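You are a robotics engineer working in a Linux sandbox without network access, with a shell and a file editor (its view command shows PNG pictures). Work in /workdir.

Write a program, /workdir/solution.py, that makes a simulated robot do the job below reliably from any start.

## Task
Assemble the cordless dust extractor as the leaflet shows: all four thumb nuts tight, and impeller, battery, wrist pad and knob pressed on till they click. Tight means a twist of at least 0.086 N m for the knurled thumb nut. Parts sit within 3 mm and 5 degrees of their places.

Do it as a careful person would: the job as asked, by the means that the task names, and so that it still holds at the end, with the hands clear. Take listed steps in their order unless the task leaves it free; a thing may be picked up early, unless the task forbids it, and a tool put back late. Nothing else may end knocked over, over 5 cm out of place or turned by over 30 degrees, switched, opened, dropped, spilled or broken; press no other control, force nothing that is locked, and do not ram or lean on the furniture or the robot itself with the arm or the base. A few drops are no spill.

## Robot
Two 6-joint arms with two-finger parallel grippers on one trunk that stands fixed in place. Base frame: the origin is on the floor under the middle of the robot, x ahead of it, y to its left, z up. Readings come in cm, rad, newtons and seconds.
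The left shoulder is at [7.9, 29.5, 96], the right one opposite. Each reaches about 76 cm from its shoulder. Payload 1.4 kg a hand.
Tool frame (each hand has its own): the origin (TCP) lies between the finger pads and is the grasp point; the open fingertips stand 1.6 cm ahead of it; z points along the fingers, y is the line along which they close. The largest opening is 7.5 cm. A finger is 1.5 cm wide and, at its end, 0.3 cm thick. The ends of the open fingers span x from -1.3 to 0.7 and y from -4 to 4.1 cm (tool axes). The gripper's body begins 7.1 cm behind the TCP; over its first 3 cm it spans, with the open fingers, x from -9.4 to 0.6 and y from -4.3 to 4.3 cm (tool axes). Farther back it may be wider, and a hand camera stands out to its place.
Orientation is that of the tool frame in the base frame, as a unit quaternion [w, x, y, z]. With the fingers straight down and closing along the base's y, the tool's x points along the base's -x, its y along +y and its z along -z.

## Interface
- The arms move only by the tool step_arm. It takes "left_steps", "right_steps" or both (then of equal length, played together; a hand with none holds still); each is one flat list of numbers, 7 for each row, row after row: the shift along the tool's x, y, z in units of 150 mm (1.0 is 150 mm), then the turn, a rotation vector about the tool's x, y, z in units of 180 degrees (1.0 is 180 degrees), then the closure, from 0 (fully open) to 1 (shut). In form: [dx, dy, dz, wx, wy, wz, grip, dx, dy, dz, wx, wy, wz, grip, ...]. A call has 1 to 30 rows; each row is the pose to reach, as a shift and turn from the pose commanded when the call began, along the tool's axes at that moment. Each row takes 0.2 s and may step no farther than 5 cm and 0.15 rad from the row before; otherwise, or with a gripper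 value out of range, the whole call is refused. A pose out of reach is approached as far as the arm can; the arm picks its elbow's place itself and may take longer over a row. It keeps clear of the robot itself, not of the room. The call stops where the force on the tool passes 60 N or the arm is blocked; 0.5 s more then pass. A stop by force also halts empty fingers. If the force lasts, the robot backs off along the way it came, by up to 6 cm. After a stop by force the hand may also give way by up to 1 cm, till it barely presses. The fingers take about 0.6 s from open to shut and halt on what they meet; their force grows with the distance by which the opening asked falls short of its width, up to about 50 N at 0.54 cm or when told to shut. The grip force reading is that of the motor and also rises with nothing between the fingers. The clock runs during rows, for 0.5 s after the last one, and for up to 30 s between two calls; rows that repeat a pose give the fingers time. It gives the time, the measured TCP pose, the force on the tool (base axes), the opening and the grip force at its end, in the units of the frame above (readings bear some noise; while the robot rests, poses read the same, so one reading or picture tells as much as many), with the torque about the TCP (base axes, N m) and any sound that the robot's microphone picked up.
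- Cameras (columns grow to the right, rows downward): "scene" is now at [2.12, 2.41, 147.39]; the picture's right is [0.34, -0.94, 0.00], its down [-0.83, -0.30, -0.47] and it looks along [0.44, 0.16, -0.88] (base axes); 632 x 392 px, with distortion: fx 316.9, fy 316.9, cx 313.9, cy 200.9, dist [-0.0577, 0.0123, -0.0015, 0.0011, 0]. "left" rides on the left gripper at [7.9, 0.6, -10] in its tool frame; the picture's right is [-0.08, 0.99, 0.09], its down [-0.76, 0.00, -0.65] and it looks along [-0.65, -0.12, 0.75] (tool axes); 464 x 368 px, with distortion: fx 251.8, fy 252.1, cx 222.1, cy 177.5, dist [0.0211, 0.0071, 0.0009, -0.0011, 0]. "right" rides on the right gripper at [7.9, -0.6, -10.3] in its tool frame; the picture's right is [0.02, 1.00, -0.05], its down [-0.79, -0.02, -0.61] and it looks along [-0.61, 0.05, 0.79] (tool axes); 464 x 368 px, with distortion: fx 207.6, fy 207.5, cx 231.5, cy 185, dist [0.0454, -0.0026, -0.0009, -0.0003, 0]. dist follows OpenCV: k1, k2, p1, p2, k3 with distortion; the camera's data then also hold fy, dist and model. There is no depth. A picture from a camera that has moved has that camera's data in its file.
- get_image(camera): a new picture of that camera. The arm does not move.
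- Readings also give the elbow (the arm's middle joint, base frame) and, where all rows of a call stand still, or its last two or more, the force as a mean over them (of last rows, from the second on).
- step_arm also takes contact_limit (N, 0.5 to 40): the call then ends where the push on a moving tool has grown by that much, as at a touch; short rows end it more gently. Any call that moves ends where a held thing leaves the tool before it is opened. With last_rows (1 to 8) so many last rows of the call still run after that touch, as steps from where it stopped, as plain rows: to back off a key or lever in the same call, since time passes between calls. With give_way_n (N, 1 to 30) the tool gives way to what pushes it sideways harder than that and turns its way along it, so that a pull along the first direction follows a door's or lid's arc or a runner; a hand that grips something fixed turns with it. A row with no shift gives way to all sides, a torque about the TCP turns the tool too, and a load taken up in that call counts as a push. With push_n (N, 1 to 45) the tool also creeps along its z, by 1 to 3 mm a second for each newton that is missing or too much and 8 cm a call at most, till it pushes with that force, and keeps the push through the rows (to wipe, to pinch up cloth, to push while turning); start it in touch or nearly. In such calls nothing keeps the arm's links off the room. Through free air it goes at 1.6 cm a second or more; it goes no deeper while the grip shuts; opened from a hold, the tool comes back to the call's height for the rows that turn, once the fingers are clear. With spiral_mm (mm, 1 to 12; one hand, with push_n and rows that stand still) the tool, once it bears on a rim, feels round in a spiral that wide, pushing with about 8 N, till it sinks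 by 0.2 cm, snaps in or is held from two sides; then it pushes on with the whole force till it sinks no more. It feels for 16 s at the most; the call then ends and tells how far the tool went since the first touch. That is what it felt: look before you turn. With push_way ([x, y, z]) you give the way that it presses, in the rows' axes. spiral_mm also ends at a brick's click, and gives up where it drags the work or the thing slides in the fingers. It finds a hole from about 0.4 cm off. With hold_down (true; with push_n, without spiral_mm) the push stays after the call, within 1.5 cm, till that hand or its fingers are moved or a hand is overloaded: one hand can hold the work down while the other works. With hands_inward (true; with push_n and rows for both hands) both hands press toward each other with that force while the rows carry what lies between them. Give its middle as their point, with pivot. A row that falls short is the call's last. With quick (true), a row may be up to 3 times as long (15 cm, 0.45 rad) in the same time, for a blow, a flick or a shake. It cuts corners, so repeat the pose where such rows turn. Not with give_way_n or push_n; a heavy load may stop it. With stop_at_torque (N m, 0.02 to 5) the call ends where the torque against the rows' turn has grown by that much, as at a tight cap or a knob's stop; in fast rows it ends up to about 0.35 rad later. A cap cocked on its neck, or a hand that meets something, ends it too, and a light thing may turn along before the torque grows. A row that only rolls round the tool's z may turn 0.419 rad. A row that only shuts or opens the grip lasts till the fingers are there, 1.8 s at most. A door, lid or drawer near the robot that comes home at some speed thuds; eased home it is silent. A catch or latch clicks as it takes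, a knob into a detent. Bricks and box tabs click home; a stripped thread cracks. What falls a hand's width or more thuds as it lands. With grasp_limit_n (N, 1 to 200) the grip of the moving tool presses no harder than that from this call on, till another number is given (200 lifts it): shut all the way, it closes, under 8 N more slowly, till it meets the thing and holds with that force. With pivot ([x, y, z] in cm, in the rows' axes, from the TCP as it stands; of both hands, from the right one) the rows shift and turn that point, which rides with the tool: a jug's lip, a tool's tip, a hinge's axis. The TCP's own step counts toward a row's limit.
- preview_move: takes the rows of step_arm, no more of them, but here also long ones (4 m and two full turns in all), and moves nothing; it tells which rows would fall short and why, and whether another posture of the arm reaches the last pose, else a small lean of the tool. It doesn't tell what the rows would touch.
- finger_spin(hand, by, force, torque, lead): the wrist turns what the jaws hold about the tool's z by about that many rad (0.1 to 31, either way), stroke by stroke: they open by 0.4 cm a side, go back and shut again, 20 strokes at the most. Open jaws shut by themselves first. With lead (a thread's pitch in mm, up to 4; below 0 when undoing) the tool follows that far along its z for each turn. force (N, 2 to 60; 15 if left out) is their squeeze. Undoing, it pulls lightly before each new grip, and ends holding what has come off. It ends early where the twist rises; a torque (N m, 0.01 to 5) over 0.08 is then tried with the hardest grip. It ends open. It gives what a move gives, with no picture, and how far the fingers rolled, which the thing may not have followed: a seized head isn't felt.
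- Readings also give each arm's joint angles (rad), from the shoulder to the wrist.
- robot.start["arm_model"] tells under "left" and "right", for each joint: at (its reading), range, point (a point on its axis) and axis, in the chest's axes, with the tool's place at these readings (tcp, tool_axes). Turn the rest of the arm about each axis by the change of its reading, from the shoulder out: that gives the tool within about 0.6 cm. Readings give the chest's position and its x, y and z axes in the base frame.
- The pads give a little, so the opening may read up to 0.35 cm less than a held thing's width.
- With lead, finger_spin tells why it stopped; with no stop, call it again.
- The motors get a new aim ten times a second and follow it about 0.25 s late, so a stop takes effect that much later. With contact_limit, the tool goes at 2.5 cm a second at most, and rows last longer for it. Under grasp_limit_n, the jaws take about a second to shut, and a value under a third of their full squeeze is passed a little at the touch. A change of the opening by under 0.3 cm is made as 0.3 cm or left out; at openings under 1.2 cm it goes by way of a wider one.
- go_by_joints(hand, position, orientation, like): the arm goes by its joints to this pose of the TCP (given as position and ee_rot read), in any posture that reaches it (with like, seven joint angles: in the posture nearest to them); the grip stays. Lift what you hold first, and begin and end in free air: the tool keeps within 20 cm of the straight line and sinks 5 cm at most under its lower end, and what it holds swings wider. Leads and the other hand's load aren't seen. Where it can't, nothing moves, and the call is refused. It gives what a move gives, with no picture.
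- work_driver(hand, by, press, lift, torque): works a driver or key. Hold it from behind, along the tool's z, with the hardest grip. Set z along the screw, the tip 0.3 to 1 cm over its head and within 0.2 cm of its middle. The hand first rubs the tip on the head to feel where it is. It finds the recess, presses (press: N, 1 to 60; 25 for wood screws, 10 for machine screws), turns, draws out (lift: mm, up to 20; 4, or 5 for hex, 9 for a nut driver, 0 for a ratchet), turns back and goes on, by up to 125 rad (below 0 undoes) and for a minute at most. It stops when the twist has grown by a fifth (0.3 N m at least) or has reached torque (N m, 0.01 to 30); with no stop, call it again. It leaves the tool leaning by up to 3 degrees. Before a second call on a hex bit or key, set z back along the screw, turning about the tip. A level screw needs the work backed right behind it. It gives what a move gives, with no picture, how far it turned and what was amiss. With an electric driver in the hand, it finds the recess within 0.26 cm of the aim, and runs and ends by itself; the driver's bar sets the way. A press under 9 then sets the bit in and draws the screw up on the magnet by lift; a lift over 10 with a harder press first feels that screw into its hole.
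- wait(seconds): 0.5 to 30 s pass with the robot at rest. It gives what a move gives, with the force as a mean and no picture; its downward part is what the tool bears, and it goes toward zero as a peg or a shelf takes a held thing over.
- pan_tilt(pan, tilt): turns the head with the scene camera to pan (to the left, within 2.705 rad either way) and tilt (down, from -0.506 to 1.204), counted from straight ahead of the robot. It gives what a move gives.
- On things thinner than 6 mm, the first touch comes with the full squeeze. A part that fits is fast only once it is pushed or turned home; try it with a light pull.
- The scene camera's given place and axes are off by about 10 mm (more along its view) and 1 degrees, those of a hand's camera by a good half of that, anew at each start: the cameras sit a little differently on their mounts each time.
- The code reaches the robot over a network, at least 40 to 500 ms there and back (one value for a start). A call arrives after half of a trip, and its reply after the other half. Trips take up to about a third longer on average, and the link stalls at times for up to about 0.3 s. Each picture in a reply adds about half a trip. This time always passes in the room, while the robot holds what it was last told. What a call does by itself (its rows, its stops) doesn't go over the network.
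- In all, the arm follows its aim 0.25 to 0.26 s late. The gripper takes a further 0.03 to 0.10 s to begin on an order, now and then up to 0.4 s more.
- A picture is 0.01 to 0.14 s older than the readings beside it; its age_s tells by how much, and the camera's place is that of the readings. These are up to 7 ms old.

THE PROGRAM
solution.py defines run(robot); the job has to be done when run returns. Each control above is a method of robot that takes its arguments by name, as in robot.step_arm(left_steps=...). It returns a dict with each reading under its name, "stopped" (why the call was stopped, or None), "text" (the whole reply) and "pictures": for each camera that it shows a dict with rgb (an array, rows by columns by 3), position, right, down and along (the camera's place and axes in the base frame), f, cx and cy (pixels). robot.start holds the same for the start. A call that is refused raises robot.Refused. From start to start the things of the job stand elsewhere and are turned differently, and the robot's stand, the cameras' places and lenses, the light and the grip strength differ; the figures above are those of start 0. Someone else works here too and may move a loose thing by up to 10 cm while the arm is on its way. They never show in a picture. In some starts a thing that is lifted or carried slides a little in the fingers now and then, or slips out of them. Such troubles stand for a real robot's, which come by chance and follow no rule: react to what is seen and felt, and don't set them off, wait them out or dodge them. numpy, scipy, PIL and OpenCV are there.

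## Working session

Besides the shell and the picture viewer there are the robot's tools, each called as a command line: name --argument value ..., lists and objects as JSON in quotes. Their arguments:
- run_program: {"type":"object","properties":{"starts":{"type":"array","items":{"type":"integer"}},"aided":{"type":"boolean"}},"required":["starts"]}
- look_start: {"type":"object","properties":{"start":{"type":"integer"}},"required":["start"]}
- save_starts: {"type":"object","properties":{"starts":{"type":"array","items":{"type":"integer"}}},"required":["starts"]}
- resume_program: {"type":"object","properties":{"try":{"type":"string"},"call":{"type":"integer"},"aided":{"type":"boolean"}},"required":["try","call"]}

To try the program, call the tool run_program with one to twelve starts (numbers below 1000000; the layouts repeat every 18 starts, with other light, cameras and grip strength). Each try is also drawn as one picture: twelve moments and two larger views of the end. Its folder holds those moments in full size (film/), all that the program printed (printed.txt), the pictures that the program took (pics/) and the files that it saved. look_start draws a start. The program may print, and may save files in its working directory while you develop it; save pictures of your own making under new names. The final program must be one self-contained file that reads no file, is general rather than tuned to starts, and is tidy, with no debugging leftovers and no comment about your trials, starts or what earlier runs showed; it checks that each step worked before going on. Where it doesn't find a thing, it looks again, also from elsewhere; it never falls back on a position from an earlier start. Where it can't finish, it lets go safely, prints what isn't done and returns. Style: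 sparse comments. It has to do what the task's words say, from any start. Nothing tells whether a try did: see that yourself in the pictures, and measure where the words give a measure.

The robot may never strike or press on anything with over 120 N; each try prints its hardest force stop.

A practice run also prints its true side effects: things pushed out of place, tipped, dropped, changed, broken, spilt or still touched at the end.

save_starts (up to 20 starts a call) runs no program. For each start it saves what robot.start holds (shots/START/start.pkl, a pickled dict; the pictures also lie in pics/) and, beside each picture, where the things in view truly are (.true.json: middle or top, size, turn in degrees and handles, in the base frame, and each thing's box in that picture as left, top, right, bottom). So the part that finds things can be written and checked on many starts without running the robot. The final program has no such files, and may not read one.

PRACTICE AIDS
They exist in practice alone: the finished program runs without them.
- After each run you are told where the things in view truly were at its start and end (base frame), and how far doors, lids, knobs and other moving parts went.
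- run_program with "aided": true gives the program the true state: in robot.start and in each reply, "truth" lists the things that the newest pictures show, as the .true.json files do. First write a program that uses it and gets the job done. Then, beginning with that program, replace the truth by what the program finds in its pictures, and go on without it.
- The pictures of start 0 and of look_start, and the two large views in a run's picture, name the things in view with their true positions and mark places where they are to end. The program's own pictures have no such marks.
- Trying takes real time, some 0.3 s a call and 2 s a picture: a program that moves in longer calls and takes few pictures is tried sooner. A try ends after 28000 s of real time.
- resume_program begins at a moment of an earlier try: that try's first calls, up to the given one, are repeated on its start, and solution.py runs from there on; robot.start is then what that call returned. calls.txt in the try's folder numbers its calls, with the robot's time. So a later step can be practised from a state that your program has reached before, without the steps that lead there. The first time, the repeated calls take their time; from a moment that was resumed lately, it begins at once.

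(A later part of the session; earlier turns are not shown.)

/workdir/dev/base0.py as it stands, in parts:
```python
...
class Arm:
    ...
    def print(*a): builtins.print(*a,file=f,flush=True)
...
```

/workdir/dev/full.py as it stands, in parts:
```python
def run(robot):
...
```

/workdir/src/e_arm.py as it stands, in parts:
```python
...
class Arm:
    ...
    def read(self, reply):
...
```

```bash
cd /workdir && cat src/i_job.py src/z_main.py
```

```text
# ---------------------------------------------------------------- the job

@dataclasses.dataclass
class Step:
    """A part comes down from rise above its seat, meets its guide at entry, and is in it once lower than inside.
    It is lined up by the fitted things of the kinds in base."""
    kind: Kind
    seat: np.ndarray
    rise: float
    entry: float
    inside: float
    base: tuple = FIRM
    clicks: bool = False


STEPS = [*(Step(DAMPER, shift(*at, PLATE), 5.5, 4.05, 3.6) for at in STUDS),
         Step(FRAME, shift(*FAN, 2.9), 4.5, 3.05, 2.55),
         Step(IMPELLER, shift(*FAN, 3.4), 3.5, 1.95, 1.4, (FRAME,), clicks=True),
         *(Step(NUT, shift(*STUDS[k], 5.8), 2.0, 0.15, 0.3) for k in (0, 3, 1, 2)),
         Step(BATTERY, shift(*BAY, DECK), 2.5, 1.1, 1.3, clicks=True),
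         Step(PAD, shift(*BAY, DECK), 3.3, 1.1, 0.85, clicks=True),
         Step(KNOB, shift(*SHAFT, 1.6), 2.2, 1.0, 0.65, clicks=True),
         Step(HOOD, shift(*FAN, DECK), 6.5, 0.5, 0.35),
         Step(FILTER, shift(*FAN, 7.4), 4.2, 2.4, 1.9),
         Step(GRILLE, shift(*FAN, 9.3), 2.2, 0.5, 0.35)]
PECKS = 0.1 * np.array([(0, 0), (0, 0), (1, 0), (-1, 0), (0, 1), (0, -1), (2, 0), (-2, 0)])
NUT_TURNS, NUT_OPENING, TIGHT = 6.4, 3.2, 0.14


class Job(Hands):
    def get_ready(self):
        for arm in self.arms:
            arm.follow(arm.sweep(arm.q, arm.cal.joints(self.rest(arm.side))))
        for pan in (0, 0.25, -0.25):
            with contextlib.suppress(Trouble):
                view = self.overview(pan)
                self.find([view], CHASSIS)
            if self.things:
                break
        else:
            raise Trouble("the chassis is not in sight")
        self.chassis = self.things[0]
        self.chassis.T, self.chassis.seat = slide_to(flat(self.chassis.T), self.level, view.T[:3, 3]), np.eye(4)
        for kind in (IMPELLER, FRAME, PAD, HOOD, FILTER, GRILLE, BATTERY):
            self.find([view], kind)
        views = []
        for arm in self.arms[::-1]:
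            arm.cal.x[:3] = self.arms[1].cal.x[:3]
            views += self.calibrate(arm)
            DEV["tag"] = "survey"  #dev
            slants = [(0, -20, 0), (0, -35, 0), (0, 0, 0), (0, 15, 0), (60, -20, 0), (-60, -20, 0), (0, 30, 0), (0, 50, 0)]
            views += filter(None, (self.peer(arm, apply(self.board.T, [-10, y * arm.side, 1]), 24, slants, 1.6) for y in (4, 20, 36)))
        self.find_small(views, [DAMPER, NUT, KNOB])

    def take_stock(self):
        """Checks from the head that the large things are still where they were."""
        view = self.overview()
        whole = self.assembly((*FIRM, FRAME, IMPELLER))[1]
        for thing in [self.chassis] + [t for t in self.things if t.seat is None and t.grip is None and not t.kind.small]:
            kind = dataclasses.replace(CHASSIS, shape=whole) if thing is self.chassis else thing.kind
            known = self.things
            self.things = [t for t in known if t is not thing and (t.seat is None or thing is not self.chassis)]
            fit = Fit(view, kind.shape, thing.T, spread(0.5, 0.05, 0.3, 3), self.in_the_way(view, thing.middle), (3, 2, 2))
            say("  stock", kind.name, fit.share, fit.count, showgap(gap(fit.T, thing.T)))  #dev
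            if fit.share < 0.65:
                fit = self.find_large(view, kind, thing.T[:3, 3] + lattice((-6, 6, 2), (-6, 6, 2), (0, 0, 1)))
            self.things = known
            if fit and (norm(gap(fit.T, thing.T)[:2]) > 0.5 or abs(gap(fit.T, thing.T)[5]) > 3 * DEG):
                thing.T = fit.T
        self.move_chassis(pose(rot_z(yaw_of(self.chassis.T)), (*self.chassis.T[:2, 3], self.level)))

    def recover(self):
        """After trouble: gets the hand clear and empty, and looks at how things now lie."""
        arm = self.active
        if arm:
            arm.relax()
            if arm.held and not arm.held.fills(arm.width):
                self.lose(arm.held, arm.tool[:3, 3])
                arm.held = None
            if not arm.held:
                arm.grip(min(max(arm.width + 0.8, arm.opening), 7.5))
            if arm.tool[2, 3] < self.level + 14:
                arm.rise(5.5)
        self.take_stock()
        if arm and arm.held:
            self.put_aside(arm)

    def fetch(self, step):
        """Gives the arm once it holds the step's part as the seat needs it; None after a move that only prepares that."""
        kind = step.kind
        if self.missing(kind):
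            self.seek(kind, self.last_seen.get(kind))
        if not self.loose(kind):
            raise Trouble(f"no {kind.name} is to be seen")
        strays = [part for part in self.loose(kind) if (abs(apply(inv(self.chassis.T), part.middle)[:2]) < CHASSIS.size[:2]).all()]
        parts = sorted(strays or self.loose(kind), key=lambda part: (part.tries, part.kind.small and tilt_of(part.T) > 0.3))
        upright = [part for part in parts if not kind.small or tilt_of(part.T) < 0.3]
        puts = self.holds(parts[0], self.chassis.T @ step.seat, step.rise)
        if not puts:
            raise Trouble(f"the seat of the {kind.name} is out of reach")
        strain, arm, hold, tool, part = min(((*self.carry(self.holds(part, part.T), puts), part) for part in upright),
                                            key=lambda plan: plan[0] + 3 * plan[4].tries, default=[np.inf] * 5)
        say("plan", strain, min(p[0] for p in puts.values()))  #dev
        part = parts[0] if strain == np.inf else part
        part.tries += 1
        if strain < np.inf:
            self.pick(arm, part, hold, tool)
            return arm
        neighbour = self.hindrance(part) if part in upright else None
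        if neighbour:
            self.relay(neighbour, {})
        elif part in upright:
            self.relay(part, puts)
        else:
            self.stand_up(part)
        part.tries -= 1
        return None

    def insert(self, arm, step):
        """Brings the held part into its guide and down; gives its seat, turned to suit."""
        part = arm.held
        seat = step.seat @ self.turned_to_suit(arm, self.chassis.T @ step.seat, step.rise)
        self.travel(arm, shift(z=step.rise) @ self.chassis.T @ seat @ inv(part.grip))

        def sight(offset):
            view = self.look(arm)
            self.sight_held(view, part)
            self.sight_base(view, step.base)
            across = unit(view.tool[:2, 1])
            aside = offset[0] * across[::-1] * [1, -1] + offset[1] * across
            return shift(*aside, step.entry) @ self.chassis.T @ seat @ inv(part.grip)

        for offset in PECKS:
            goal = self.line_up(arm, functools.partial(sight, offset), part.grip[:3, 3], 0.05)
            point, home = part.grip[:3, 3], shift(z=-step.entry) @ goal
            arm.dip(goal, point, 2)
            if step.entry < 1:
                arm.dip(shift(z=-0.2) @ goal, point, 3)
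            else:
                arm.lower(shift(z=-1) @ goal, point)
            say("PECK", offset, "height", arm.height(home, point), showgap(gap(arm.tool @ part.grip, home @ part.grip)), dev_where(self, arm, seat))  #dev
            if arm.height(home, point) < step.inside or self.clicked and step.clicks:
                if step.entry > 1.2:
                    arm.lower(home, point)
                return seat
            arm.undip(1.7)
        raise Trouble(f"the {part.kind.name} does not go into its place")

    def press(self, arm, point, forces, lowest):
        """Bears down ever harder till something clicks or the tool point sinks too far."""
        aim = arm.aim
        for force in forces:
            if self.clicked or apply(arm.tool, point)[2] < lowest - 0.02 * force:
                break
            arm.ease(aim + arm.bearing(-force * UP, point))
            say("  press", force, apply(arm.tool, point)[2] - lowest, arm.reply[arm.hand + "_wrist_force"])  #dev
        arm.relax()

    def press_with_tips(self, part):
        takes = self.holds(part, part.T)
        _, arm, _, tool = self.carry(takes, takes)
        if arm is None:
            raise Trouble(f"the {part.kind.name} cannot be got at")
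        tool = shift(z=part.kind.size[2] - part.kind.floor) @ tool

        def sight():
            self.sight_base(self.look(arm))
            return shift(z=1) @ part.T @ tool

        self.travel(arm, shift(z=3) @ part.T @ tool, 0.7 if part.kind.small else 0.3)
        self.line_up(arm, sight, TIPS, 0.1)
        arm.lower(part.T @ tool, TIPS)
        self.press(arm, TIPS, range(10, 50, 7), apply(part.T @ tool, TIPS)[2] - 0.6)
        arm.rise(3.5)
        if not self.clicked:
            raise Trouble(f"the {part.kind.name} did not click")

    def seen_in_seat(self, part, view):
        kind = part.kind
        prior = spread(0.5, 0.02, 0.3, 0.1) if kind.small else spread(0.5, 0.05, 2, 4)
        with contextlib.suppress(Trouble):
            self.sight_base(view)
        fit = search(view, kind.shape, [part.T], prior, self.in_the_way(view, part.middle, part), 10, 2, (4, 3, 2))
        say("CONFIRM", view.n, kind.name, fit and (round(float(fit.share), 2), int(fit.count), round(float(off_line(part.middle, fit.eye, Thing(kind, fit.T).middle)), 2), round(float(norm(gap(fit.T, part.T)[3:5]) / DEG), 1)), true_rel(kind.name, part.seat)); dev_fit(view, kind, fit)  #dev
        return bool(fit and fit.share > 0.55 and fit.count > 25 and norm(gap(fit.T, part.T)[3:5]) < 3 * DEG
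                    and off_line(part.middle, fit.eye, Thing(kind, fit.T).middle) < 0.28)

    def sits(self, part, arm=None):
        """Checks by eye that a part sits in its seat, first with the arm that let go of it; else counts it as lost."""
        if arm and self.seen_in_seat(part, self.look(arm)) or any(self.seen_in_seat(part, view) for view in self.glance(part.middle)):
            return True
        self.lose(part, part.middle)
        return False

    def fit(self, arm, step):
        part = arm.held
        DEV["tag"] = "put " + part.kind.name  #dev
        seat = self.insert(arm, step)
        if step.clicks and not self.clicked:
            arm.play([arm.aim] * 3, 0, grasp_limit_n=200.0)
            self.press(arm, part.grip[:3, 3], range(6, 31, 6), (self.chassis.T @ seat)[2, 3] - 0.3)
        if part.kind is NUT:
            self.start_nut(arm, (self.chassis.T @ seat)[:3, 3])
        self.release(arm, max(step.entry + 1, part.kind.headroom))
        part.seat, part.T = seat, self.chassis.T @ seat
        return part

    def place(self, step):
        """Gives the step's part once it is in its seat. One that was lost over its seat may be in it already."""
        part = next((t for t in self.things if t.kind is step.kind and t.seat is not None
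                     and norm(gap(t.seat, step.seat)[:2]) < 1), None)
        if not part and norm((self.last_seen.get(step.kind, np.inf) - (self.chassis.T @ step.seat)[:3, 3])[:2]) < 7:
            if self.missing(step.kind):
                self.things.append(Thing(step.kind, self.chassis.T @ step.seat, seat=step.seat))
                part = self.things[-1] if self.sits(self.things[-1]) else None
        if not part:
            arm = next(filter(None, (self.fetch(step) for _ in range(5))), None)
            if arm is None:
                raise Trouble(f"the {step.kind.name} cannot be brought to its place")
            part = self.fit(arm, step)
        try:
            if step.clicks and not self.clicked:
                self.press_with_tips(part)
        finally:
            seated = self.sits(part, self.active)
        if not seated:
            raise Trouble(f"the {step.kind.name} does not sit in its place")
        return part

    def start_nut(self, arm, axis):
        """Gives the nut its first turn, in the grip that brought it."""
        boxes, path = self.obstacles(arm), []
        for angle in np.arange(1, 17) * 0.12:
            q = arm.cal.joints(shift(*axis) @ spin(-angle) @ shift(*-axis) @ arm.tool, 0.05)
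            if q is None or self.clearance(arm, q, NUT_OPENING, boxes, True) < 0.2:
                break
            path.append(q)
        if path:
            arm.follow(path + path[-1:], extra=arm.bearing(-2 * UP, TIPS))
        arm.held.turned = 0.12 * len(path)
        say("  started", arm.held.turned, arm.twist)  #dev

    def stroke_plan(self, nut):
        """The arm and pitch that can turn a nut through the widest angle, and the yaws where a stroke begins and ends."""
        axis, plans = nut.T[:3, 3], []
        for arm, pitch in itertools.product(self.arms, PITCHES):
            boxes, yaws = self.obstacles(arm, nut), heading(arm.side, axis) + np.linspace(1.8, -1.8, 37)
            strains = [self.strain(arm, grip_pose(axis, yaw, pitch), NUT_OPENING, boxes, 2) for yaw in yaws]
            for first, last in itertools.combinations(range(len(yaws)), 2):
                if last - first <= 24:
                    cost = np.mean(strains[first:last + 1]) + abs(pitch - 0.2) * 3 + (arm is not self.active)
                    plans.append((cost + 120 / (last - first), arm, pitch, yaws[first], yaws[last]))
        cost, *plan = min(plans, key=lambda plan: plan[0])
        if cost == np.inf:
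            raise Trouble("a thumb nut cannot be got at")
        return plan

    def tighten(self, nut):
        """Runs a nut down with a grip light enough to slip, then twists it with a firm one till it is tight."""
        arm, pitch, begin, end = self.stroke_plan(nut)
        nut.hold = NUT.holds[0]
        say("TIGHTEN", arm.hand, pitch / DEG, begin - end); DEV["tag"] = "tighten"  #dev

        def at(yaw):
            return grip_pose(nut.T[:3, 3], yaw, pitch)

        def swing(a, b, push=0.0, pace=0.125):
            n = int(abs(b - a) / pace) + 1
            path = [arm.cal.joints(at(a + (b - a) * k / n)) for k in (*range(1, n), n - 0.4, n - 0.1, n)]
            if any(q is None for q in path):
                raise Trouble("the nut has moved out of reach")
            arm.follow(path, extra=arm.bearing(-push * UP, TIPS))

        def sight():
            self.sight_base(self.look(arm), self.chassis)
            return at(begin)

        def twist():
            """The twist read along a few short, firm strokes."""
            yaw, readings = begin, []
            arm.grip(0, 40)
            while yaw > max(end + 0.1, begin - 0.7) and sum(r > nut.drag + TIGHT for r in readings) < 2:
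                swing(yaw, yaw - 0.15, 8, 0.05)
                yaw -= 0.15
                readings.append(arm.twist)
                if arm.twist > nut.drag + 1.6 * TIGHT:
                    readings.append(arm.twist)
            arm.grip(NUT_OPENING)
            swing(yaw, begin)
            nut.turned += begin - yaw
            sight()
            say("  TWIST", nut.turned / 2 / np.pi, readings, true_rel("nut", nut.seat))  #dev
            return readings

        self.travel(arm, shift(z=2) @ at(begin), NUT_OPENING)
        arm.glide(sight(), pace=1.0)
        if nut.turned < 3:
            nut.drag = np.clip(np.median(twist()), 0.03, 0.15)
        due = NUT_TURNS * 2 * np.pi
        for count in itertools.count(1):
            if nut.turned > due:
                if sum(r > nut.drag + TIGHT for r in twist()) >= 2:
                    nut.seat, nut.T = nut.seat @ shift(z=-0.4), nut.T @ shift(z=-0.4)
                    arm.rise(2.5)
                    return
                due = nut.turned + 2
            if nut.turned > 2 * NUT_TURNS * 2 * np.pi:
                nut.turned /= 2
                raise Trouble("a thumb nut does not come tight")
            arm.grip(0, 12)
            swing(begin, end, 2)
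            nut.turned += begin - end
            say("  stroke", nut.turned / 2 / np.pi, arm.twist, arm.width, showgap(gap(arm.tool, at(end))))  #dev
            if not nut.fills(arm.width):
                raise Trouble("the fingers missed a thumb nut")
            arm.grip(NUT_OPENING)
            swing(end, begin)
            if count % 3 == 0 or nut.turned > due - 5:
                sight()

    def persist(self, action, *args):
        """Tries an action again after each trouble, up to a limit."""
        for attempt in itertools.count():
            try:
                if attempt:
                    self.recover()
                return action(*args)
            except (Trouble, self.robot.Refused):
                say("TROUBLE", sys.exc_info()[1])  #dev
                if attempt >= DEV.get("patience", 6): raise  #dev
                if attempt == 6:
                    raise

    def do(self, step):
        self.sounds.clear()
        if step.kind in (DAMPER, FRAME):
            self.persist(self.draw_near)
        part = self.persist(self.place, step)
        if step.kind is NUT:
            self.persist(self.tighten, part)

def run(robot):
    job, left = Job(robot), list(STEPS)
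    try:
        job.get_ready()
        while left:
            job.do(left[0])
            left.pop(0)
    except (Trouble, robot.Refused) as trouble:
        print(f"Stopped: {trouble}. Not done: {', '.join(step.kind.name for step in left)}.")
        with contextlib.suppress(Trouble, robot.Refused):
            job.recover()
    with contextlib.suppress(Trouble, robot.Refused):
        job.park()
```

```bash
cd /workdir && cat dev/full.py dev/hooks.py dev/dry.py dev/dryall dev/lg dev/build.sh dev/ed.py dev/maps.py
```

```text
def run(robot):
    DEV['patience'] = 3; first = 0; t0 = time.time()
    try:
        if robot.start['clock'] > 1:
            q = np.r_[robot.start['left_joint angles'], robot.start['right_joint angles']][[0, 1, 3, 4, 5, 6, 7, 8, 10, 11, 12, 13]]
            import glob
            far = lambda p: abs(np.concatenate([a[0]['motor'] for a in pickle.load(open(p, 'rb'))['arms']]) - q).max()
            p = min(sorted(glob.glob('/workdir/runs/*/cp_s*.pkl'))[::-1], key=far); say('restore', p, far(p))
            H = restore(robot, Job, p[len('/workdir/runs/'):-4]); first = int(p.split('cp_s')[1][:2])
        else:
            H = Job(Counted(robot)); H.get_ready()
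        for k in [k for k in ONLY if k >= first]:
            checkpoint(H, 's%02d' % k); say('STEP', k, STEPS[k].kind.name, 'real', int(time.time() - t0)); DEV['deadline'] = min(time.time() + 1200, t0 + LIMIT)
            try: H.do(STEPS[k])
            except Trouble as e: say('FAILED', k, e); print('failed', k, e); return
        H.park(); H.overview(); say('FINAL', *[s.kind.name[-4:] + true_rel(s.kind.name, s.seat)[4:] for s in STEPS], 'real', int(time.time() - t0))
    except Exception: say('CRASH', traceback.format_exc()); print('crash')
LIMIT = 5400
ONLY = range(16)
import sys, pickle, time, os, builtins, traceback
np.set_printoptions(suppress=True, linewidth=220, precision=2)
DEV = dict(n=0, clock=0., truth=None, out=None, log=None, tag='')
USUAL_KEYS = ('clock', 'position', 'ee_rot', 'wrist_force', 'wrist_torque', 'grip_width', 'grasp_force', 'joint angles', 'elbow', 'chest', 'head pan', 'stopped', 'text', 'pictures', 'truth', 'mean', 'allow a turn', 'stops so far')
def say(*a):
    if DEV['out'] is None: DEV['out'] = open('out.txt', 'w')
    builtins.print('%6.1f' % DEV['clock'], *[round(float(x), 2) if isinstance(x, (float, np.floating)) else x for x in a], file=DEV['out'], flush=True)
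def keep(kind, **d):
    if DEV['log'] is None: DEV['log'] = open('log.pk', 'wb')
    pickle.dump(dict(kind=kind, clock=DEV['clock'], tag=DEV['tag'], **d), DEV['log']); DEV['log'].flush()
def dev_reply(arm, r):
    DEV['clock'] = r['clock']
    if time.time() > DEV.get('deadline', 1e99): raise SystemError('dev deadline')
    odd = {k: v for k, v in r.items() if not any(u in k for u in USUAL_KEYS)}
    if odd or r['stopped']: say('  !!', arm.hand, r['stopped'], odd)
    keep('reply', hand=arm.hand, aim=arm.aim, motor=arm.motor, q=arm.q, tool=arm.tool, r={k: v for k, v in r.items() if k not in ('truth', 'pictures')})
def dev_view(arm, view, r):
    view.n = DEV['n']; DEV['n'] += 1; DEV['truth'] = view.truth = r.get('truth')
    name = arm.hand if arm else 'scene'
    pic = dict(r['pictures'][name]); pic['rgb'] = cv2.imencode('.png', pic['rgb'])[1]
    keep('view', n=view.n, hand=name, pic=pic, T=view.T, truth=view.truth, **(dict(q=view.q, tool=view.tool, width=view.width, x=arm.cal.x, told=arm.cal.told_mount, creep=gap(view.given, forward(arm.side, arm.motor) @ arm.cal.told_mount)) if arm else {}))
def truth_of(name, truth=None): return [t for t in (truth or DEV['truth'] or []) if name in t['name']]
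def tpose(t): return pose(rot_z(t['yaw'] * DEG), [*t['centre'][:2], t['foot_top_z'][0]])
def show(T): return '(%.2f %.2f %.2f | %.1f %.1f y%.1f)' % (*T[:3, 3], T[0, 2] / DEG, T[1, 2] / DEG, yaw_of(T) / DEG)
def showgap(e): return '[%.1f %.1f %.1f mm | %.1f %.1f %.1f]' % (*e[:3] * 10, *e[3:] / DEG)
def dev_fit(view, kind, fit):
    if fit and hasattr(fit, 'points'): keep('fit', n=view.n, name=kind.name, T=fit.T, points=fit.points, miss=fit.miss, trust=fit.trust)
class Counted:
    def __init__(s, robot, n=0): s.robot, s.n, s.start, s.Refused = robot, n, robot.start, robot.Refused
    def __getattr__(s, k):
        def f(**kw): s.n += 1; return getattr(s.robot, k)(**kw)
        return f
def true_rel(name, near=None):
    c = truth_of('chassis'); ts = truth_of(name)
    if not c or not ts: return ''
    C = tpose(c[0]); t = min(ts, key=lambda t: norm(apply(inv(C), t['centre'])[:2] - near[:2, 3])); T = inv(C) @ tpose(t)
    return 'TRUE(%.1f %.1f %.1f mm y%.0f t%d)' % (*(T[:3, 3] - near[:3, 3]) * 10, yaw_of(T) / DEG, t['tilt'])
def dev_where(H, arm, seat):
    if not DEV['truth']: return ''
    H.look(arm); return true_rel(arm.held.kind.name, seat)
def checkpoint(H, name):
    plain = lambda o, *no: {k: v for k, v in vars(o).items() if k not in no}
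    d = dict(active=H.active and H.active.hand, last={k.name: v for k, v in H.last_seen.items()}, n=H.robot.n, views=DEV['n'], board=H.board.T, things=[(t.kind.name, plain(t, 'kind', 'hold')) for t in H.things], rest={k: v for k, v in vars(H).items() if isinstance(v, (np.ndarray, float, int, str))},
             arms=[(plain(a, 'robot', 'cal', 'held', 'reply', 'sounds'), plain(a.cal), H.things.index(a.held) if a.held else None) for a in H.arms])
    pickle.dump(d, open(f'cp_{name}.pkl', 'wb')); say('CHECKPOINT', name, 'call', H.robot.n)
def restore(robot, cls, path):
    d = pickle.load(open('/workdir/runs/' + path + '.pkl', 'rb')); H = cls(Counted(robot, d['n'])); DEV['n'] = d['views']; vars(H).update(d['rest'])
    kinds = {k.name: k for k in globals().values() if isinstance(k, Kind)}
    H.things = [Thing(kinds[n], v['T']) for n, v in d['things']]
    for t, (n, v) in zip(H.things, d['things']): vars(t).update(v)
    H.board = Thing(BOARD, d['board']); H.chassis = [t for t in H.things if t.kind is CHASSIS][0]
    for a, (u, c, h) in zip(H.arms, d['arms']): vars(a).update(u); vars(a.cal).update(c); a.held = None if h is None else H.things[h]
    H.active = {a.hand: a for a in H.arms}.get(d.get('active')); H.last_seen = {kinds[k]: v for k, v in d.get('last', {}).items()}; H.chassis.seat = np.eye(4)
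    return H
exec(open('/workdir/dev/tools.py').read())
OUT=[]
def say(*a):
    if a[0]=='PICK': OUT.append('%s%d%s'%(a[2][0].upper(),round(a[5]),'*'*int(a[6]))); CUR[0]=sys._getframe(1).f_locals['hold']
    elif a[0]=='DRAG': OUT[-1]='drag(%.0f y%.0f)'%(float(a[3][1:6]),float(a[3].split('y')[1][:-1]))
    elif a[0]=='PECK' and sys._getframe(1).f_locals['arm'].q[2]<.8: OUT.append('e%.2f'%sys._getframe(1).f_locals['arm'].q[2])
    elif a[0]=='  dipped' and sys._getframe(1).f_locals['arm'].q[2]<.7: OUT.append('pe%.2f'%sys._getframe(1).f_locals['arm'].q[2])
    elif a[0]=='SET DOWN': OUT.append('>down')
    elif a[0]=='STAND UP': OUT.append('standup(%.0f)'%a[1])
    elif a[0]=='RAKE': OUT.append('rake%s'%(a[1:],))
    elif a[0]=='TIGHTEN': OUT.append('t%s%d:%.1f'%(a[1][0].upper(),a[2],a[3]))
    elif a[0]=='TROUBLE': OUT.append('!!'+str(a[1]))
    elif a[0]=='travel' and a[4]>.8: OUT.append('short%.1f'%a[4])
def follow(s,path,opening=None,extra=0):
    s.q=s.motor=s.aim=np.array(path[-1]); s.twist=.06; s.reply={s.hand+'_grasp_force':0,s.hand+'_wrist_force':0}
    if opening is not None: s.width=s.opening=opening
def grip(s,opening,squeeze=200): s.opening=opening; s.width=opening or CUR[0].width
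def dip(s,goal,point,force=0):
    q=s.q.copy(); q[1]+=s.landing(goal,point)[1][1]; follow(s,[q]); s.sounds.append('snap')
Arm.follow=follow; Arm.grip=grip; Arm.dip=dip; Arm.play=Arm.ease=lambda *a,**k:None
def trim(s,goal,point,tol): d=s.landing(goal,point)[1]; d[1]=0; follow(s,[s.q+d])
Arm.trim=trim
CUR=[None]
class Dry(Job):
    def look(s,arm): return type('V',(),dict(tool=arm.tool))
    def sight_base(s,*a,**k): pass
    sight_loose=sight_held=take_stock=sight_base
    def sits(s,*a): return True
    def tighten(s,nut): a,p,b,e=s.stroke_plan(nut); say('TIGHTEN',a.hand,p/DEG,b-e)
    def lose(s,t,p):
        tilt=round(tilt_of(t.T)/(np.pi/2))*np.pi/2; t.T=shift(*t.middle[:2],s.level)@tipped(t.kind,tilt,np.arctan2(t.T[1,2],t.T[0,2]))
def world(n,rng):
    H=Dry(Fake(n)); B,tr=load('/workdir/dev/layouts.pkl')[n]; H.board=Thing(BOARD,B)
    for t in tr:
        for nm,k in NAMES.items():
            if nm in t['name']:
                T=tpose(t)
                if k.small and t['tilt']>15: T=shift(*T[:3,3])@tipped(k,t['tilt']*DEG,yaw_of(B)+np.pi)
                H.things.append(Thing(k,T))
    H.chassis=[t for t in H.things if t.kind is CHASSIS][0]; H.chassis.seat=np.eye(4); H.board.T[2,3]=H.chassis.T[2,3]-.9
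    for nm,T in load('/workdir/dev/extras.pkl').get(n,[]):
        if nm=='knob' and not H.loose(KNOB): H.things.append(Thing(KNOB,H.board.T@T))
    for a in H.arms: follow(a,[a.cal.joints(H.rest(a.side))])
    return H
if __name__=='__main__':
  for n in map(int,sys.argv[1:]):
    H=world(n%18,np.random.default_rng(n)); DEV['patience']=0; line=[]; t0=time.time()
    for st in STEPS:
        OUT.clear(); CUR[0]=st.kind
        if not H.loose(st.kind): line.append(st.kind.name[-4:]+' -'); continue
        H.missing=lambda k:False
        try: H.do(st)
        except Trouble as e:
            for a in H.arms:
                if a.held: a.held.grip=None; a.held=None
            t=H.loose(st.kind)[0]; t.seat=st.seat; t.T=H.chassis.T@st.seat
        line.append(st.kind.name[-4:]+' '+' '.join(OUT))
    print(n,'(%.0f %.0f y%.0f)'%(*H.chassis.T[:2,3],yaw_of(H.chassis.T)/DEG),'%.0fs'%(time.time()-t0),'|'.join(line).replace('mper ','').replace(' nut ','').replace('cannot be got at','NOGET').replace('the ','').replace('thumb',''),flush=True)
#!/bin/bash
cd /workdir; export OMP_NUM_THREADS=1 OPENBLAS_NUM_THREADS=1; echo ${@:-$(seq 0 16)} | tr ' ' '\n' | xargs -P2 -n1 python3 dev/dry.py 2>&1 | sort -n
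#!/bin/bash
# lg RUN FROM TO [pattern]
awk -v a=$2 -v b=$3 '$1>=a && $1<=b' /workdir/runs/$1/out.txt | grep -E "${4:-STEP|PICK|PECK|CONFIRM|TROUBLE|FAILED|CRASH|SEEK|STAND|SET DOWN|!!|TWIST|TIGHTEN|press|DRAG|RAKE}" | sed 's/np.float64//g; s/  */ /g; s/-0\.0 /0 /g; s/ 0\.0 / 0 /g; s/ mm//g; s/thumb //' | cut -c1-${W:-150}
#!/bin/bash
# usage: build.sh [experiment.py]   (dev build)   |  build.sh final
cd /workdir
if [ "$1" = final ]; then cat src/[a-z]_*.py | grep -v '#dev$' > solution.py
else cat src/[a-z]_*.py dev/hooks.py "$@" > solution.py; fi
python3 -c "exec(open('/workdir/solution.py').read())" && wc -l solution.py
def between(f,a,b,new):
    p='/workdir/'+f; s=open(p).read(); i=s.index(a); j=s.index(b,i) if b else len(s); open(p,'w').write(s[:i]+new+s[j:])
def rep(f,a,b,n=1):
    p='/workdir/'+f; s=open(p).read(); assert s.count(a)>=1 and (n==0 or s.count(a)==n),(f,a,s.count(a)); open(p,'w').write(s.replace(a,b))
import sys; args=sys.argv[1:]; sys.argv=sys.argv[:1]
exec(open('/workdir/dev/dry.py').read())
def topview(H,text='',s=3.6):
    im=np.full((int(66*s),int(124*s),3),255,np.uint8); px=lambda P:np.int32(np.c_[(62-P[:,1])*s,(80-P[:,0])*s]*16)
    col={DAMPER:(0,120,255),NUT:(0,170,190),KNOB:(0,0,0),FRAME:(70,70,70),IMPELLER:(160,160,0),BATTERY:(220,60,0),PAD:(180,100,255),HOOD:(150,150,150),FILTER:(255,200,120),GRILLE:(120,200,120),CHASSIS:(40,40,160),BOARD:(255,235,225)}
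    for t in [H.board]+H.things:
        k=t.kind; P=px(apply(t.T,oblong(k.size[0],k.size[1],0,corner=k.size[3]))); cv2.fillConvexPoly(im,cv2.convexHull(P),col[k],cv2.LINE_AA,4)
        if k is CHASSIS:
            for at in STUDS: cv2.circle(im,tuple(map(int,px(apply(t.T,[(*at,0)]))[0])),24,(255,255,255),-1,cv2.LINE_AA,4)
        if k is FILTER: cv2.polylines(im,[px(apply(t.T,[(0,-2,0),(0,2,0)]))],False,(0,0,0),1,cv2.LINE_AA,4)
    for sd in(1,-1):
        for r in(50,60): cv2.circle(im,tuple(map(int,px(shoulder(sd)[None])[0])),int(r*s*16),(0,0,255),1,cv2.LINE_AA,4)
    cv2.putText(im,text,(3,14),0,.5,(0,0,0)); cv2.rectangle(im,(0,0),im.shape[1::-1],(0,0,0)); return im
if args: sheet([topview(world(int(n),np.random.default_rng(0)),n) for n in args],3,'/workdir/v/a.png')
```

```bash
cd /workdir && cat dev/tools.py | head -120 && cat > /tmp/p.py <<'E'
import sys,cProfile,pstats
sys.argv=['x','8']
cProfile.run(open('/workdir/dev/dry.py').read(),'/tmp/prof')
pstats.Stats('/tmp/prof').sort_stats('cumtime').print_stats(22)
E
OMP_NUM_THREADS=1 python3 /tmp/p.py | cut -c1-400 | tail -36
```

```text
import glob,pickle,json,sys,os,time
for f in sorted(glob.glob('/workdir/src/[a-y]_*.py')): exec(compile(open(f).read(),f,'exec'))
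exec(open('/workdir/dev/sheet.py').read())
np.set_printoptions(suppress=True,linewidth=200,precision=3)
def load(p): return pickle.load(open(p,'rb'))
def draw(view,items=(),fits=(),s=3,box=None,others=(),text='',gamma=1.,flip=True):
    H,W=view.rgb.shape[:2]
    x0,y0,x1,y1=box if box is not None else (0,0,W,H)
    M=np.array([[s,0,-s*x0+(s-1)/2],[0,s,-s*y0+(s-1)/2]],float)
    im=cv2.warpAffine(view.rgb[:,:,::-1],M,(int((x1-x0)*s),int((y1-y0)*s)),flags=cv2.INTER_CUBIC)
    im=(255*(np.clip(im,0,255)/255)**gamma).astype(np.uint8)
    def dot(p,c):
        q=(M@np.r_[p,1])*16
        if abs(q).max()<1e6: cv2.circle(im,(int(q[0]),int(q[1])),14,c,-1,cv2.LINE_AA,4)
    for k,(shape,T) in enumerate(items):
        p,n,_=outline(view,shape,T,others)
        for a in view.project(apply(T,p)): dot(a,[(0,255,255),(255,0,255),(255,255,0)][k%3])
    for f in fits:
        if not hasattr(f,'points'): continue
        for a,m,t in zip(view.project(apply(f.T,f.points)),f.miss,f.trust): dot(a,(0,255,0) if abs(m)<.9 and t>.2 else (0,0,255))
    if flip: im=im[::-1,::-1].copy()
    cv2.putText(im,text,(3,14),0,.5,(0,0,0),3,cv2.LINE_AA);cv2.putText(im,text,(3,14),0,.5,(0,255,255),1,cv2.LINE_AA)
    return im
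def around(view,P,r):
    c=view.project(P).round().astype(int); return (c[0]-r,c[1]-r,c[0]+r,c[1]+r)
def rectify(view,T,z,hx,hy,s=40,grid=True,gamma=1.):
    xs=np.arange(-hx,hx,1/s);ys=-np.arange(-hy,hy,1/s)
    X,Y=np.meshgrid(xs,ys);im=view.sample(view.project(apply(T,np.dstack([X,Y,X*0+z]))))
    im=(255*(np.clip(im[:,:,::-1],0,255)/255)**gamma).astype(np.uint8).copy()
    if grid:
        for x in range(-int(hx),int(hx)+1):
            for y in range(-int(hy),int(hy)+1): cv2.circle(im,(int(round((x+hx)*s)),int(round((hy-y)*s))),2 if x%5==0 and y%5==0 else 1,(0,0,255),-1)
    return im
def tpose(t): return pose(rot_z(t['yaw']*DEG),[*t['centre'][:2],t['foot_top_z'][0]])
def true_things(s):
    seen={}
    for f in glob.glob(f'/workdir/shots/{s}/pics/*.true.json'):
        for t in json.load(open(f))['things']: seen[(t['name'],tuple(t['centre']))]=t
    return list(seen.values())
def true_of(s,name): return [t for t in true_things(s) if name in t['name']]
from scipy.spatial import cKDTree
def tune(make,P,free,obs,prior,iters=4,reaches=(3,2),bias=True,verbose=True):
    """obs: list of [view,T,others]; make(P)->shape"""
    P=dict(P)
    for it in range(iters):
        S=make(P);Sk=[make({**P,k:P[k]+.02}) for k in free];n=len(free)+1
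        H=np.zeros((n,n));g=np.zeros(n);ss=[]
        for o in obs:
            v,T,oth=o[:3];f=Fit(v,S,T,prior,oth,reaches,mean=o[3] if len(o)>3 else None)
            if f.count<10: continue
            o[1]=T=f.T;at=v.project(apply(T,f.points));nn=f.normal;W=apply(T,f.points)
            sl=(((v.project(W+1e-3*np.eye(3)[:,None])-at)*nn).sum(2)/1e-3).T;J=np.c_[sl,np.cross(W-T[:3,3],sl)]
            w=f.trust/(1+(f.miss/(.35*reaches[-1]))**2)**2;D=[]
            for s in Sk:
                p2,n2,_=outline(v,s,T,oth);a2=v.project(apply(T,p2))
                d,i=cKDTree(np.c_[a2,n2*12]).query(np.c_[at,nn*12]);D.append(((a2[i]-at)*nn).sum(1));w=w*(d<3.5)*(abs(D[-1])<.8)*((nn*n2[i]).sum(1)>.999)
            D=np.array([x/.02 for x in D]+[np.ones(len(at))]).T
            A=J.T@(J*w[:,None])+prior*.3;B=J.T@(D*w[:,None]);C=D.T@(D*w[:,None])
            H+=C-B.T@np.linalg.solve(A,B);g+=D.T@(w*f.miss)-B.T@np.linalg.solve(A,J.T@(w*f.miss));ss.append((np.median(abs(f.miss)),f.share))
        H+=np.eye(n)*20;H[-1,-1]+=0 if bias else 1e9
        d=np.linalg.solve(H+np.diag(np.diag(H))*1e-4,g);d[:-1]=np.clip(d[:-1],-.2,.2)
        for k,x in zip(free,d): P[k]+=x
        if verbose: print(it,np.mean(ss,0),'bias',d[-1].round(3),{k:round(float(P[k]),3) for k in free} if it==iters-1 else np.abs(d[:-1]).max().round(3))
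    return P
def calset(run):
    L=load(f'/workdir/runs/{run}/log.pkl');out=[]
    for i in range(len(L)):
        if L[i][0] in('cal','finger'):
            h,qc,r=L[i-1][1];side=1 if h=='left' else -1
            out.append(dict(tag=L[i][0],h=h,side=side,qc=qc,q=read_joints(h,side,r),w=r[h+'_grip_width'],pic=L[i][1]['pictures'][h]))
    return out
def oldcal(s,h):
    a=load('/workdir/dev/cals.pkl')[s,h];c=Calibration(a[0],a[1]);c.x=a[2];c.cov=a[3];return c
exec(open('/workdir/dev/hooks.py').read())
def runlog(run):
    run=glob.glob(f'/workdir/runs/{run}')[0];out=[]
    with open(run+'/log.pk','rb') as f:
        while True:
            try: out.append(pickle.load(f))
            except Exception: return out
def mkview(d):
    v=View({**d['pic'],'rgb':cv2.imdecode(d['pic']['rgb'],1)});v.T=d['T'];v.n=d['n'];v.truth=d['truth'];v.tag=d['tag'];v.hand=d['hand'];v.d=d
    if 'tool' in d: v.q,v.tool,v.width=d['q'],d['tool'],d['width'];v.fingers=(finger_shape(round(v.width,2)),v.tool)
    return v
def views(run,tag=None,ns=None): return [mkview(d) for d in runlog(run) if d['kind']=='view' and (tag is None or d['tag']==tag) and (ns is None or d['n'] in ns)]
def film(run,ns,out='v/a.png',cols=3,r=None,size=480,gamma=.75,at=(0,0,1.4)):
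    L=runlog(run);ims=[]
    for n in ns:
        v=[mkview(d) for d in L if d['kind']=='view' and d['n']==n][0]
        F=[type('F',(),d) for d in L if d['kind']=='fit' and d['n']==n]
        if r and hasattr(v,'tool'): ims.append(draw(v,fits=F,s=size/2/r,box=around(v,apply(v.tool,at),r),text=f'{n} {v.tag}',gamma=gamma))
        else: ims.append(draw(v,fits=F,s=size/v.size[0],text=f'{n} {v.tag}',gamma=gamma,flip=hasattr(v,'tool')))
    sheet(ims,cols,'/workdir/'+out)
class Fake:
    Refused=Exception
    def __init__(s,n=0): s.start=load(f'/workdir/shots/{n}/start.pkl')
def say(*a): print(*[round(float(x),2) if isinstance(x,(float,np.floating)) else x for x in a])
def keep(*a,**k): pass

NAMES={'chassis':CHASSIS,'damper':DAMPER,'thumb nut':NUT,'knob':KNOB,'fan frame':FRAME,'impeller':IMPELLER,'battery':BATTERY,'wrist pad':PAD,'hood':HOOD,'filter':FILTER,'grille':GRILLE}
def surveyed(run,cls=None):
    H=restore(Fake(),cls or Eyes,run+'/cp_cal'); V=[v for v in views(run) if v.tag in ('','cal','survey')]; seen={}
    for v in V:
        if v.hand!='scene': H.arms[v.hand=='right'].place(v)
        for t in v.truth or []:
            if not any(n==t['name'] and norm(np.subtract(c,t['centre']))<1 for n,c in seen): seen[t['name'],tuple(t['centre'])]=t
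    W=H.chassis.T@inv(tpose(truth_of('chassis',list(seen.values()))[0]))
    return H,V,[(k,apply(W,t['centre']),t['tilt'],t) for t in seen.values() for n,k in NAMES.items() if n in t['name']]
def middle_of(k,T): return Thing(k,T).middle
8 (38 -15 y94) 109s R10|R15|L20|L15|rame R25|ller R15|R10 tR10:2.4|R10 tR10:2.4|R10 tR10:2.4|!!NOGET|tery R20| pad R25|knob R10|hood L20|lter R15|ille R10
Mon Jan  4 10:56:32 2027    /tmp/prof

         48052235 function calls (47989202 primitive calls) in 109.817 seconds

   Ordered by: cumulative time
   List reduced from 2369 to 22 due to restriction <22>

   ncalls  tottime  percall  cumtime  percall filename:lineno(function)
    398/1    0.012    0.000  109.819  109.819 {built-in method builtins.exec}
       16    0.000    0.000  108.984    6.812 /workdir/src/i_job.py:335(do)
       24    0.000    0.000  108.984    4.541 /workdir/src/i_job.py:322(persist)
       16    0.000    0.000  103.303    6.456 /workdir/src/i_job.py:209(place)
  113/111    0.000    0.000  100.026    0.901 {built-in method builtins.next}
       31    0.001    0.000  100.024    3.227 /workdir/src/i_job.py:218(<genexpr>)
       16    0.001    0.000  100.023    6.251 /workdir/src/i_job.py:89(fetch)
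    86346    0.347    0.000   99.574    0.001 /workdir/src/f_room.py:92(strain)
       47    0.566    0.012   97.368    2.072 /workdir/src/h_hands.py:92(holds)
122894/74762    0.099    0.000   89.606    0.001 {built-in method builtins.min}
    67199    1.563    0.000   75.254    0.001 /workdir/src/f_room.py:75(clearance)
    97299    0.109    0.000   71.492    0.001 /workdir/src/f_room.py:98(<genexpr>)
       44    0.001    0.000   63.271    1.438 /workdir/src/i_job.py:102(<genexpr>)
   134403   17.396    0.000   48.209    0.000 /workdir/src/f_room.py:36(box_distances)
   352657   11.872    0.000   27.923    0.000 /workdir/src/d_kin.py:18(chain)
   120419    1.447    0.000   27.773    0.000 /workdir/src/d_kin.py:97(joints)
  1125543   27.309    0.000   27.309    0.000 {method 'reduce' of 'numpy.ufunc' objects}
   212106    2.495    0.000   25.668    0.000 /workdir/src/d_kin.py:85(weight)
   135484    0.084    0.000   18.686    0.000 {method 'max' of 'numpy.ndarray' objects}
    70520    0.657    0.000   16.512    0.000 /workdir/src/d_kin.py:93(tool)
  2603988    1.274    0.000   15.002    0.000 /workdir/src/a_geom.py:19(rot)
```

```bash
cd /workdir && OMP_NUM_THREADS=1 python3 dev/maps.py 0 2 3 4 7 8 9 12 13 14 16 1 && python3 -c "
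import cv2; print(cv2.imread('/workdir/v/a.png').shape)"
```

```text
(948, 1338, 3)
```

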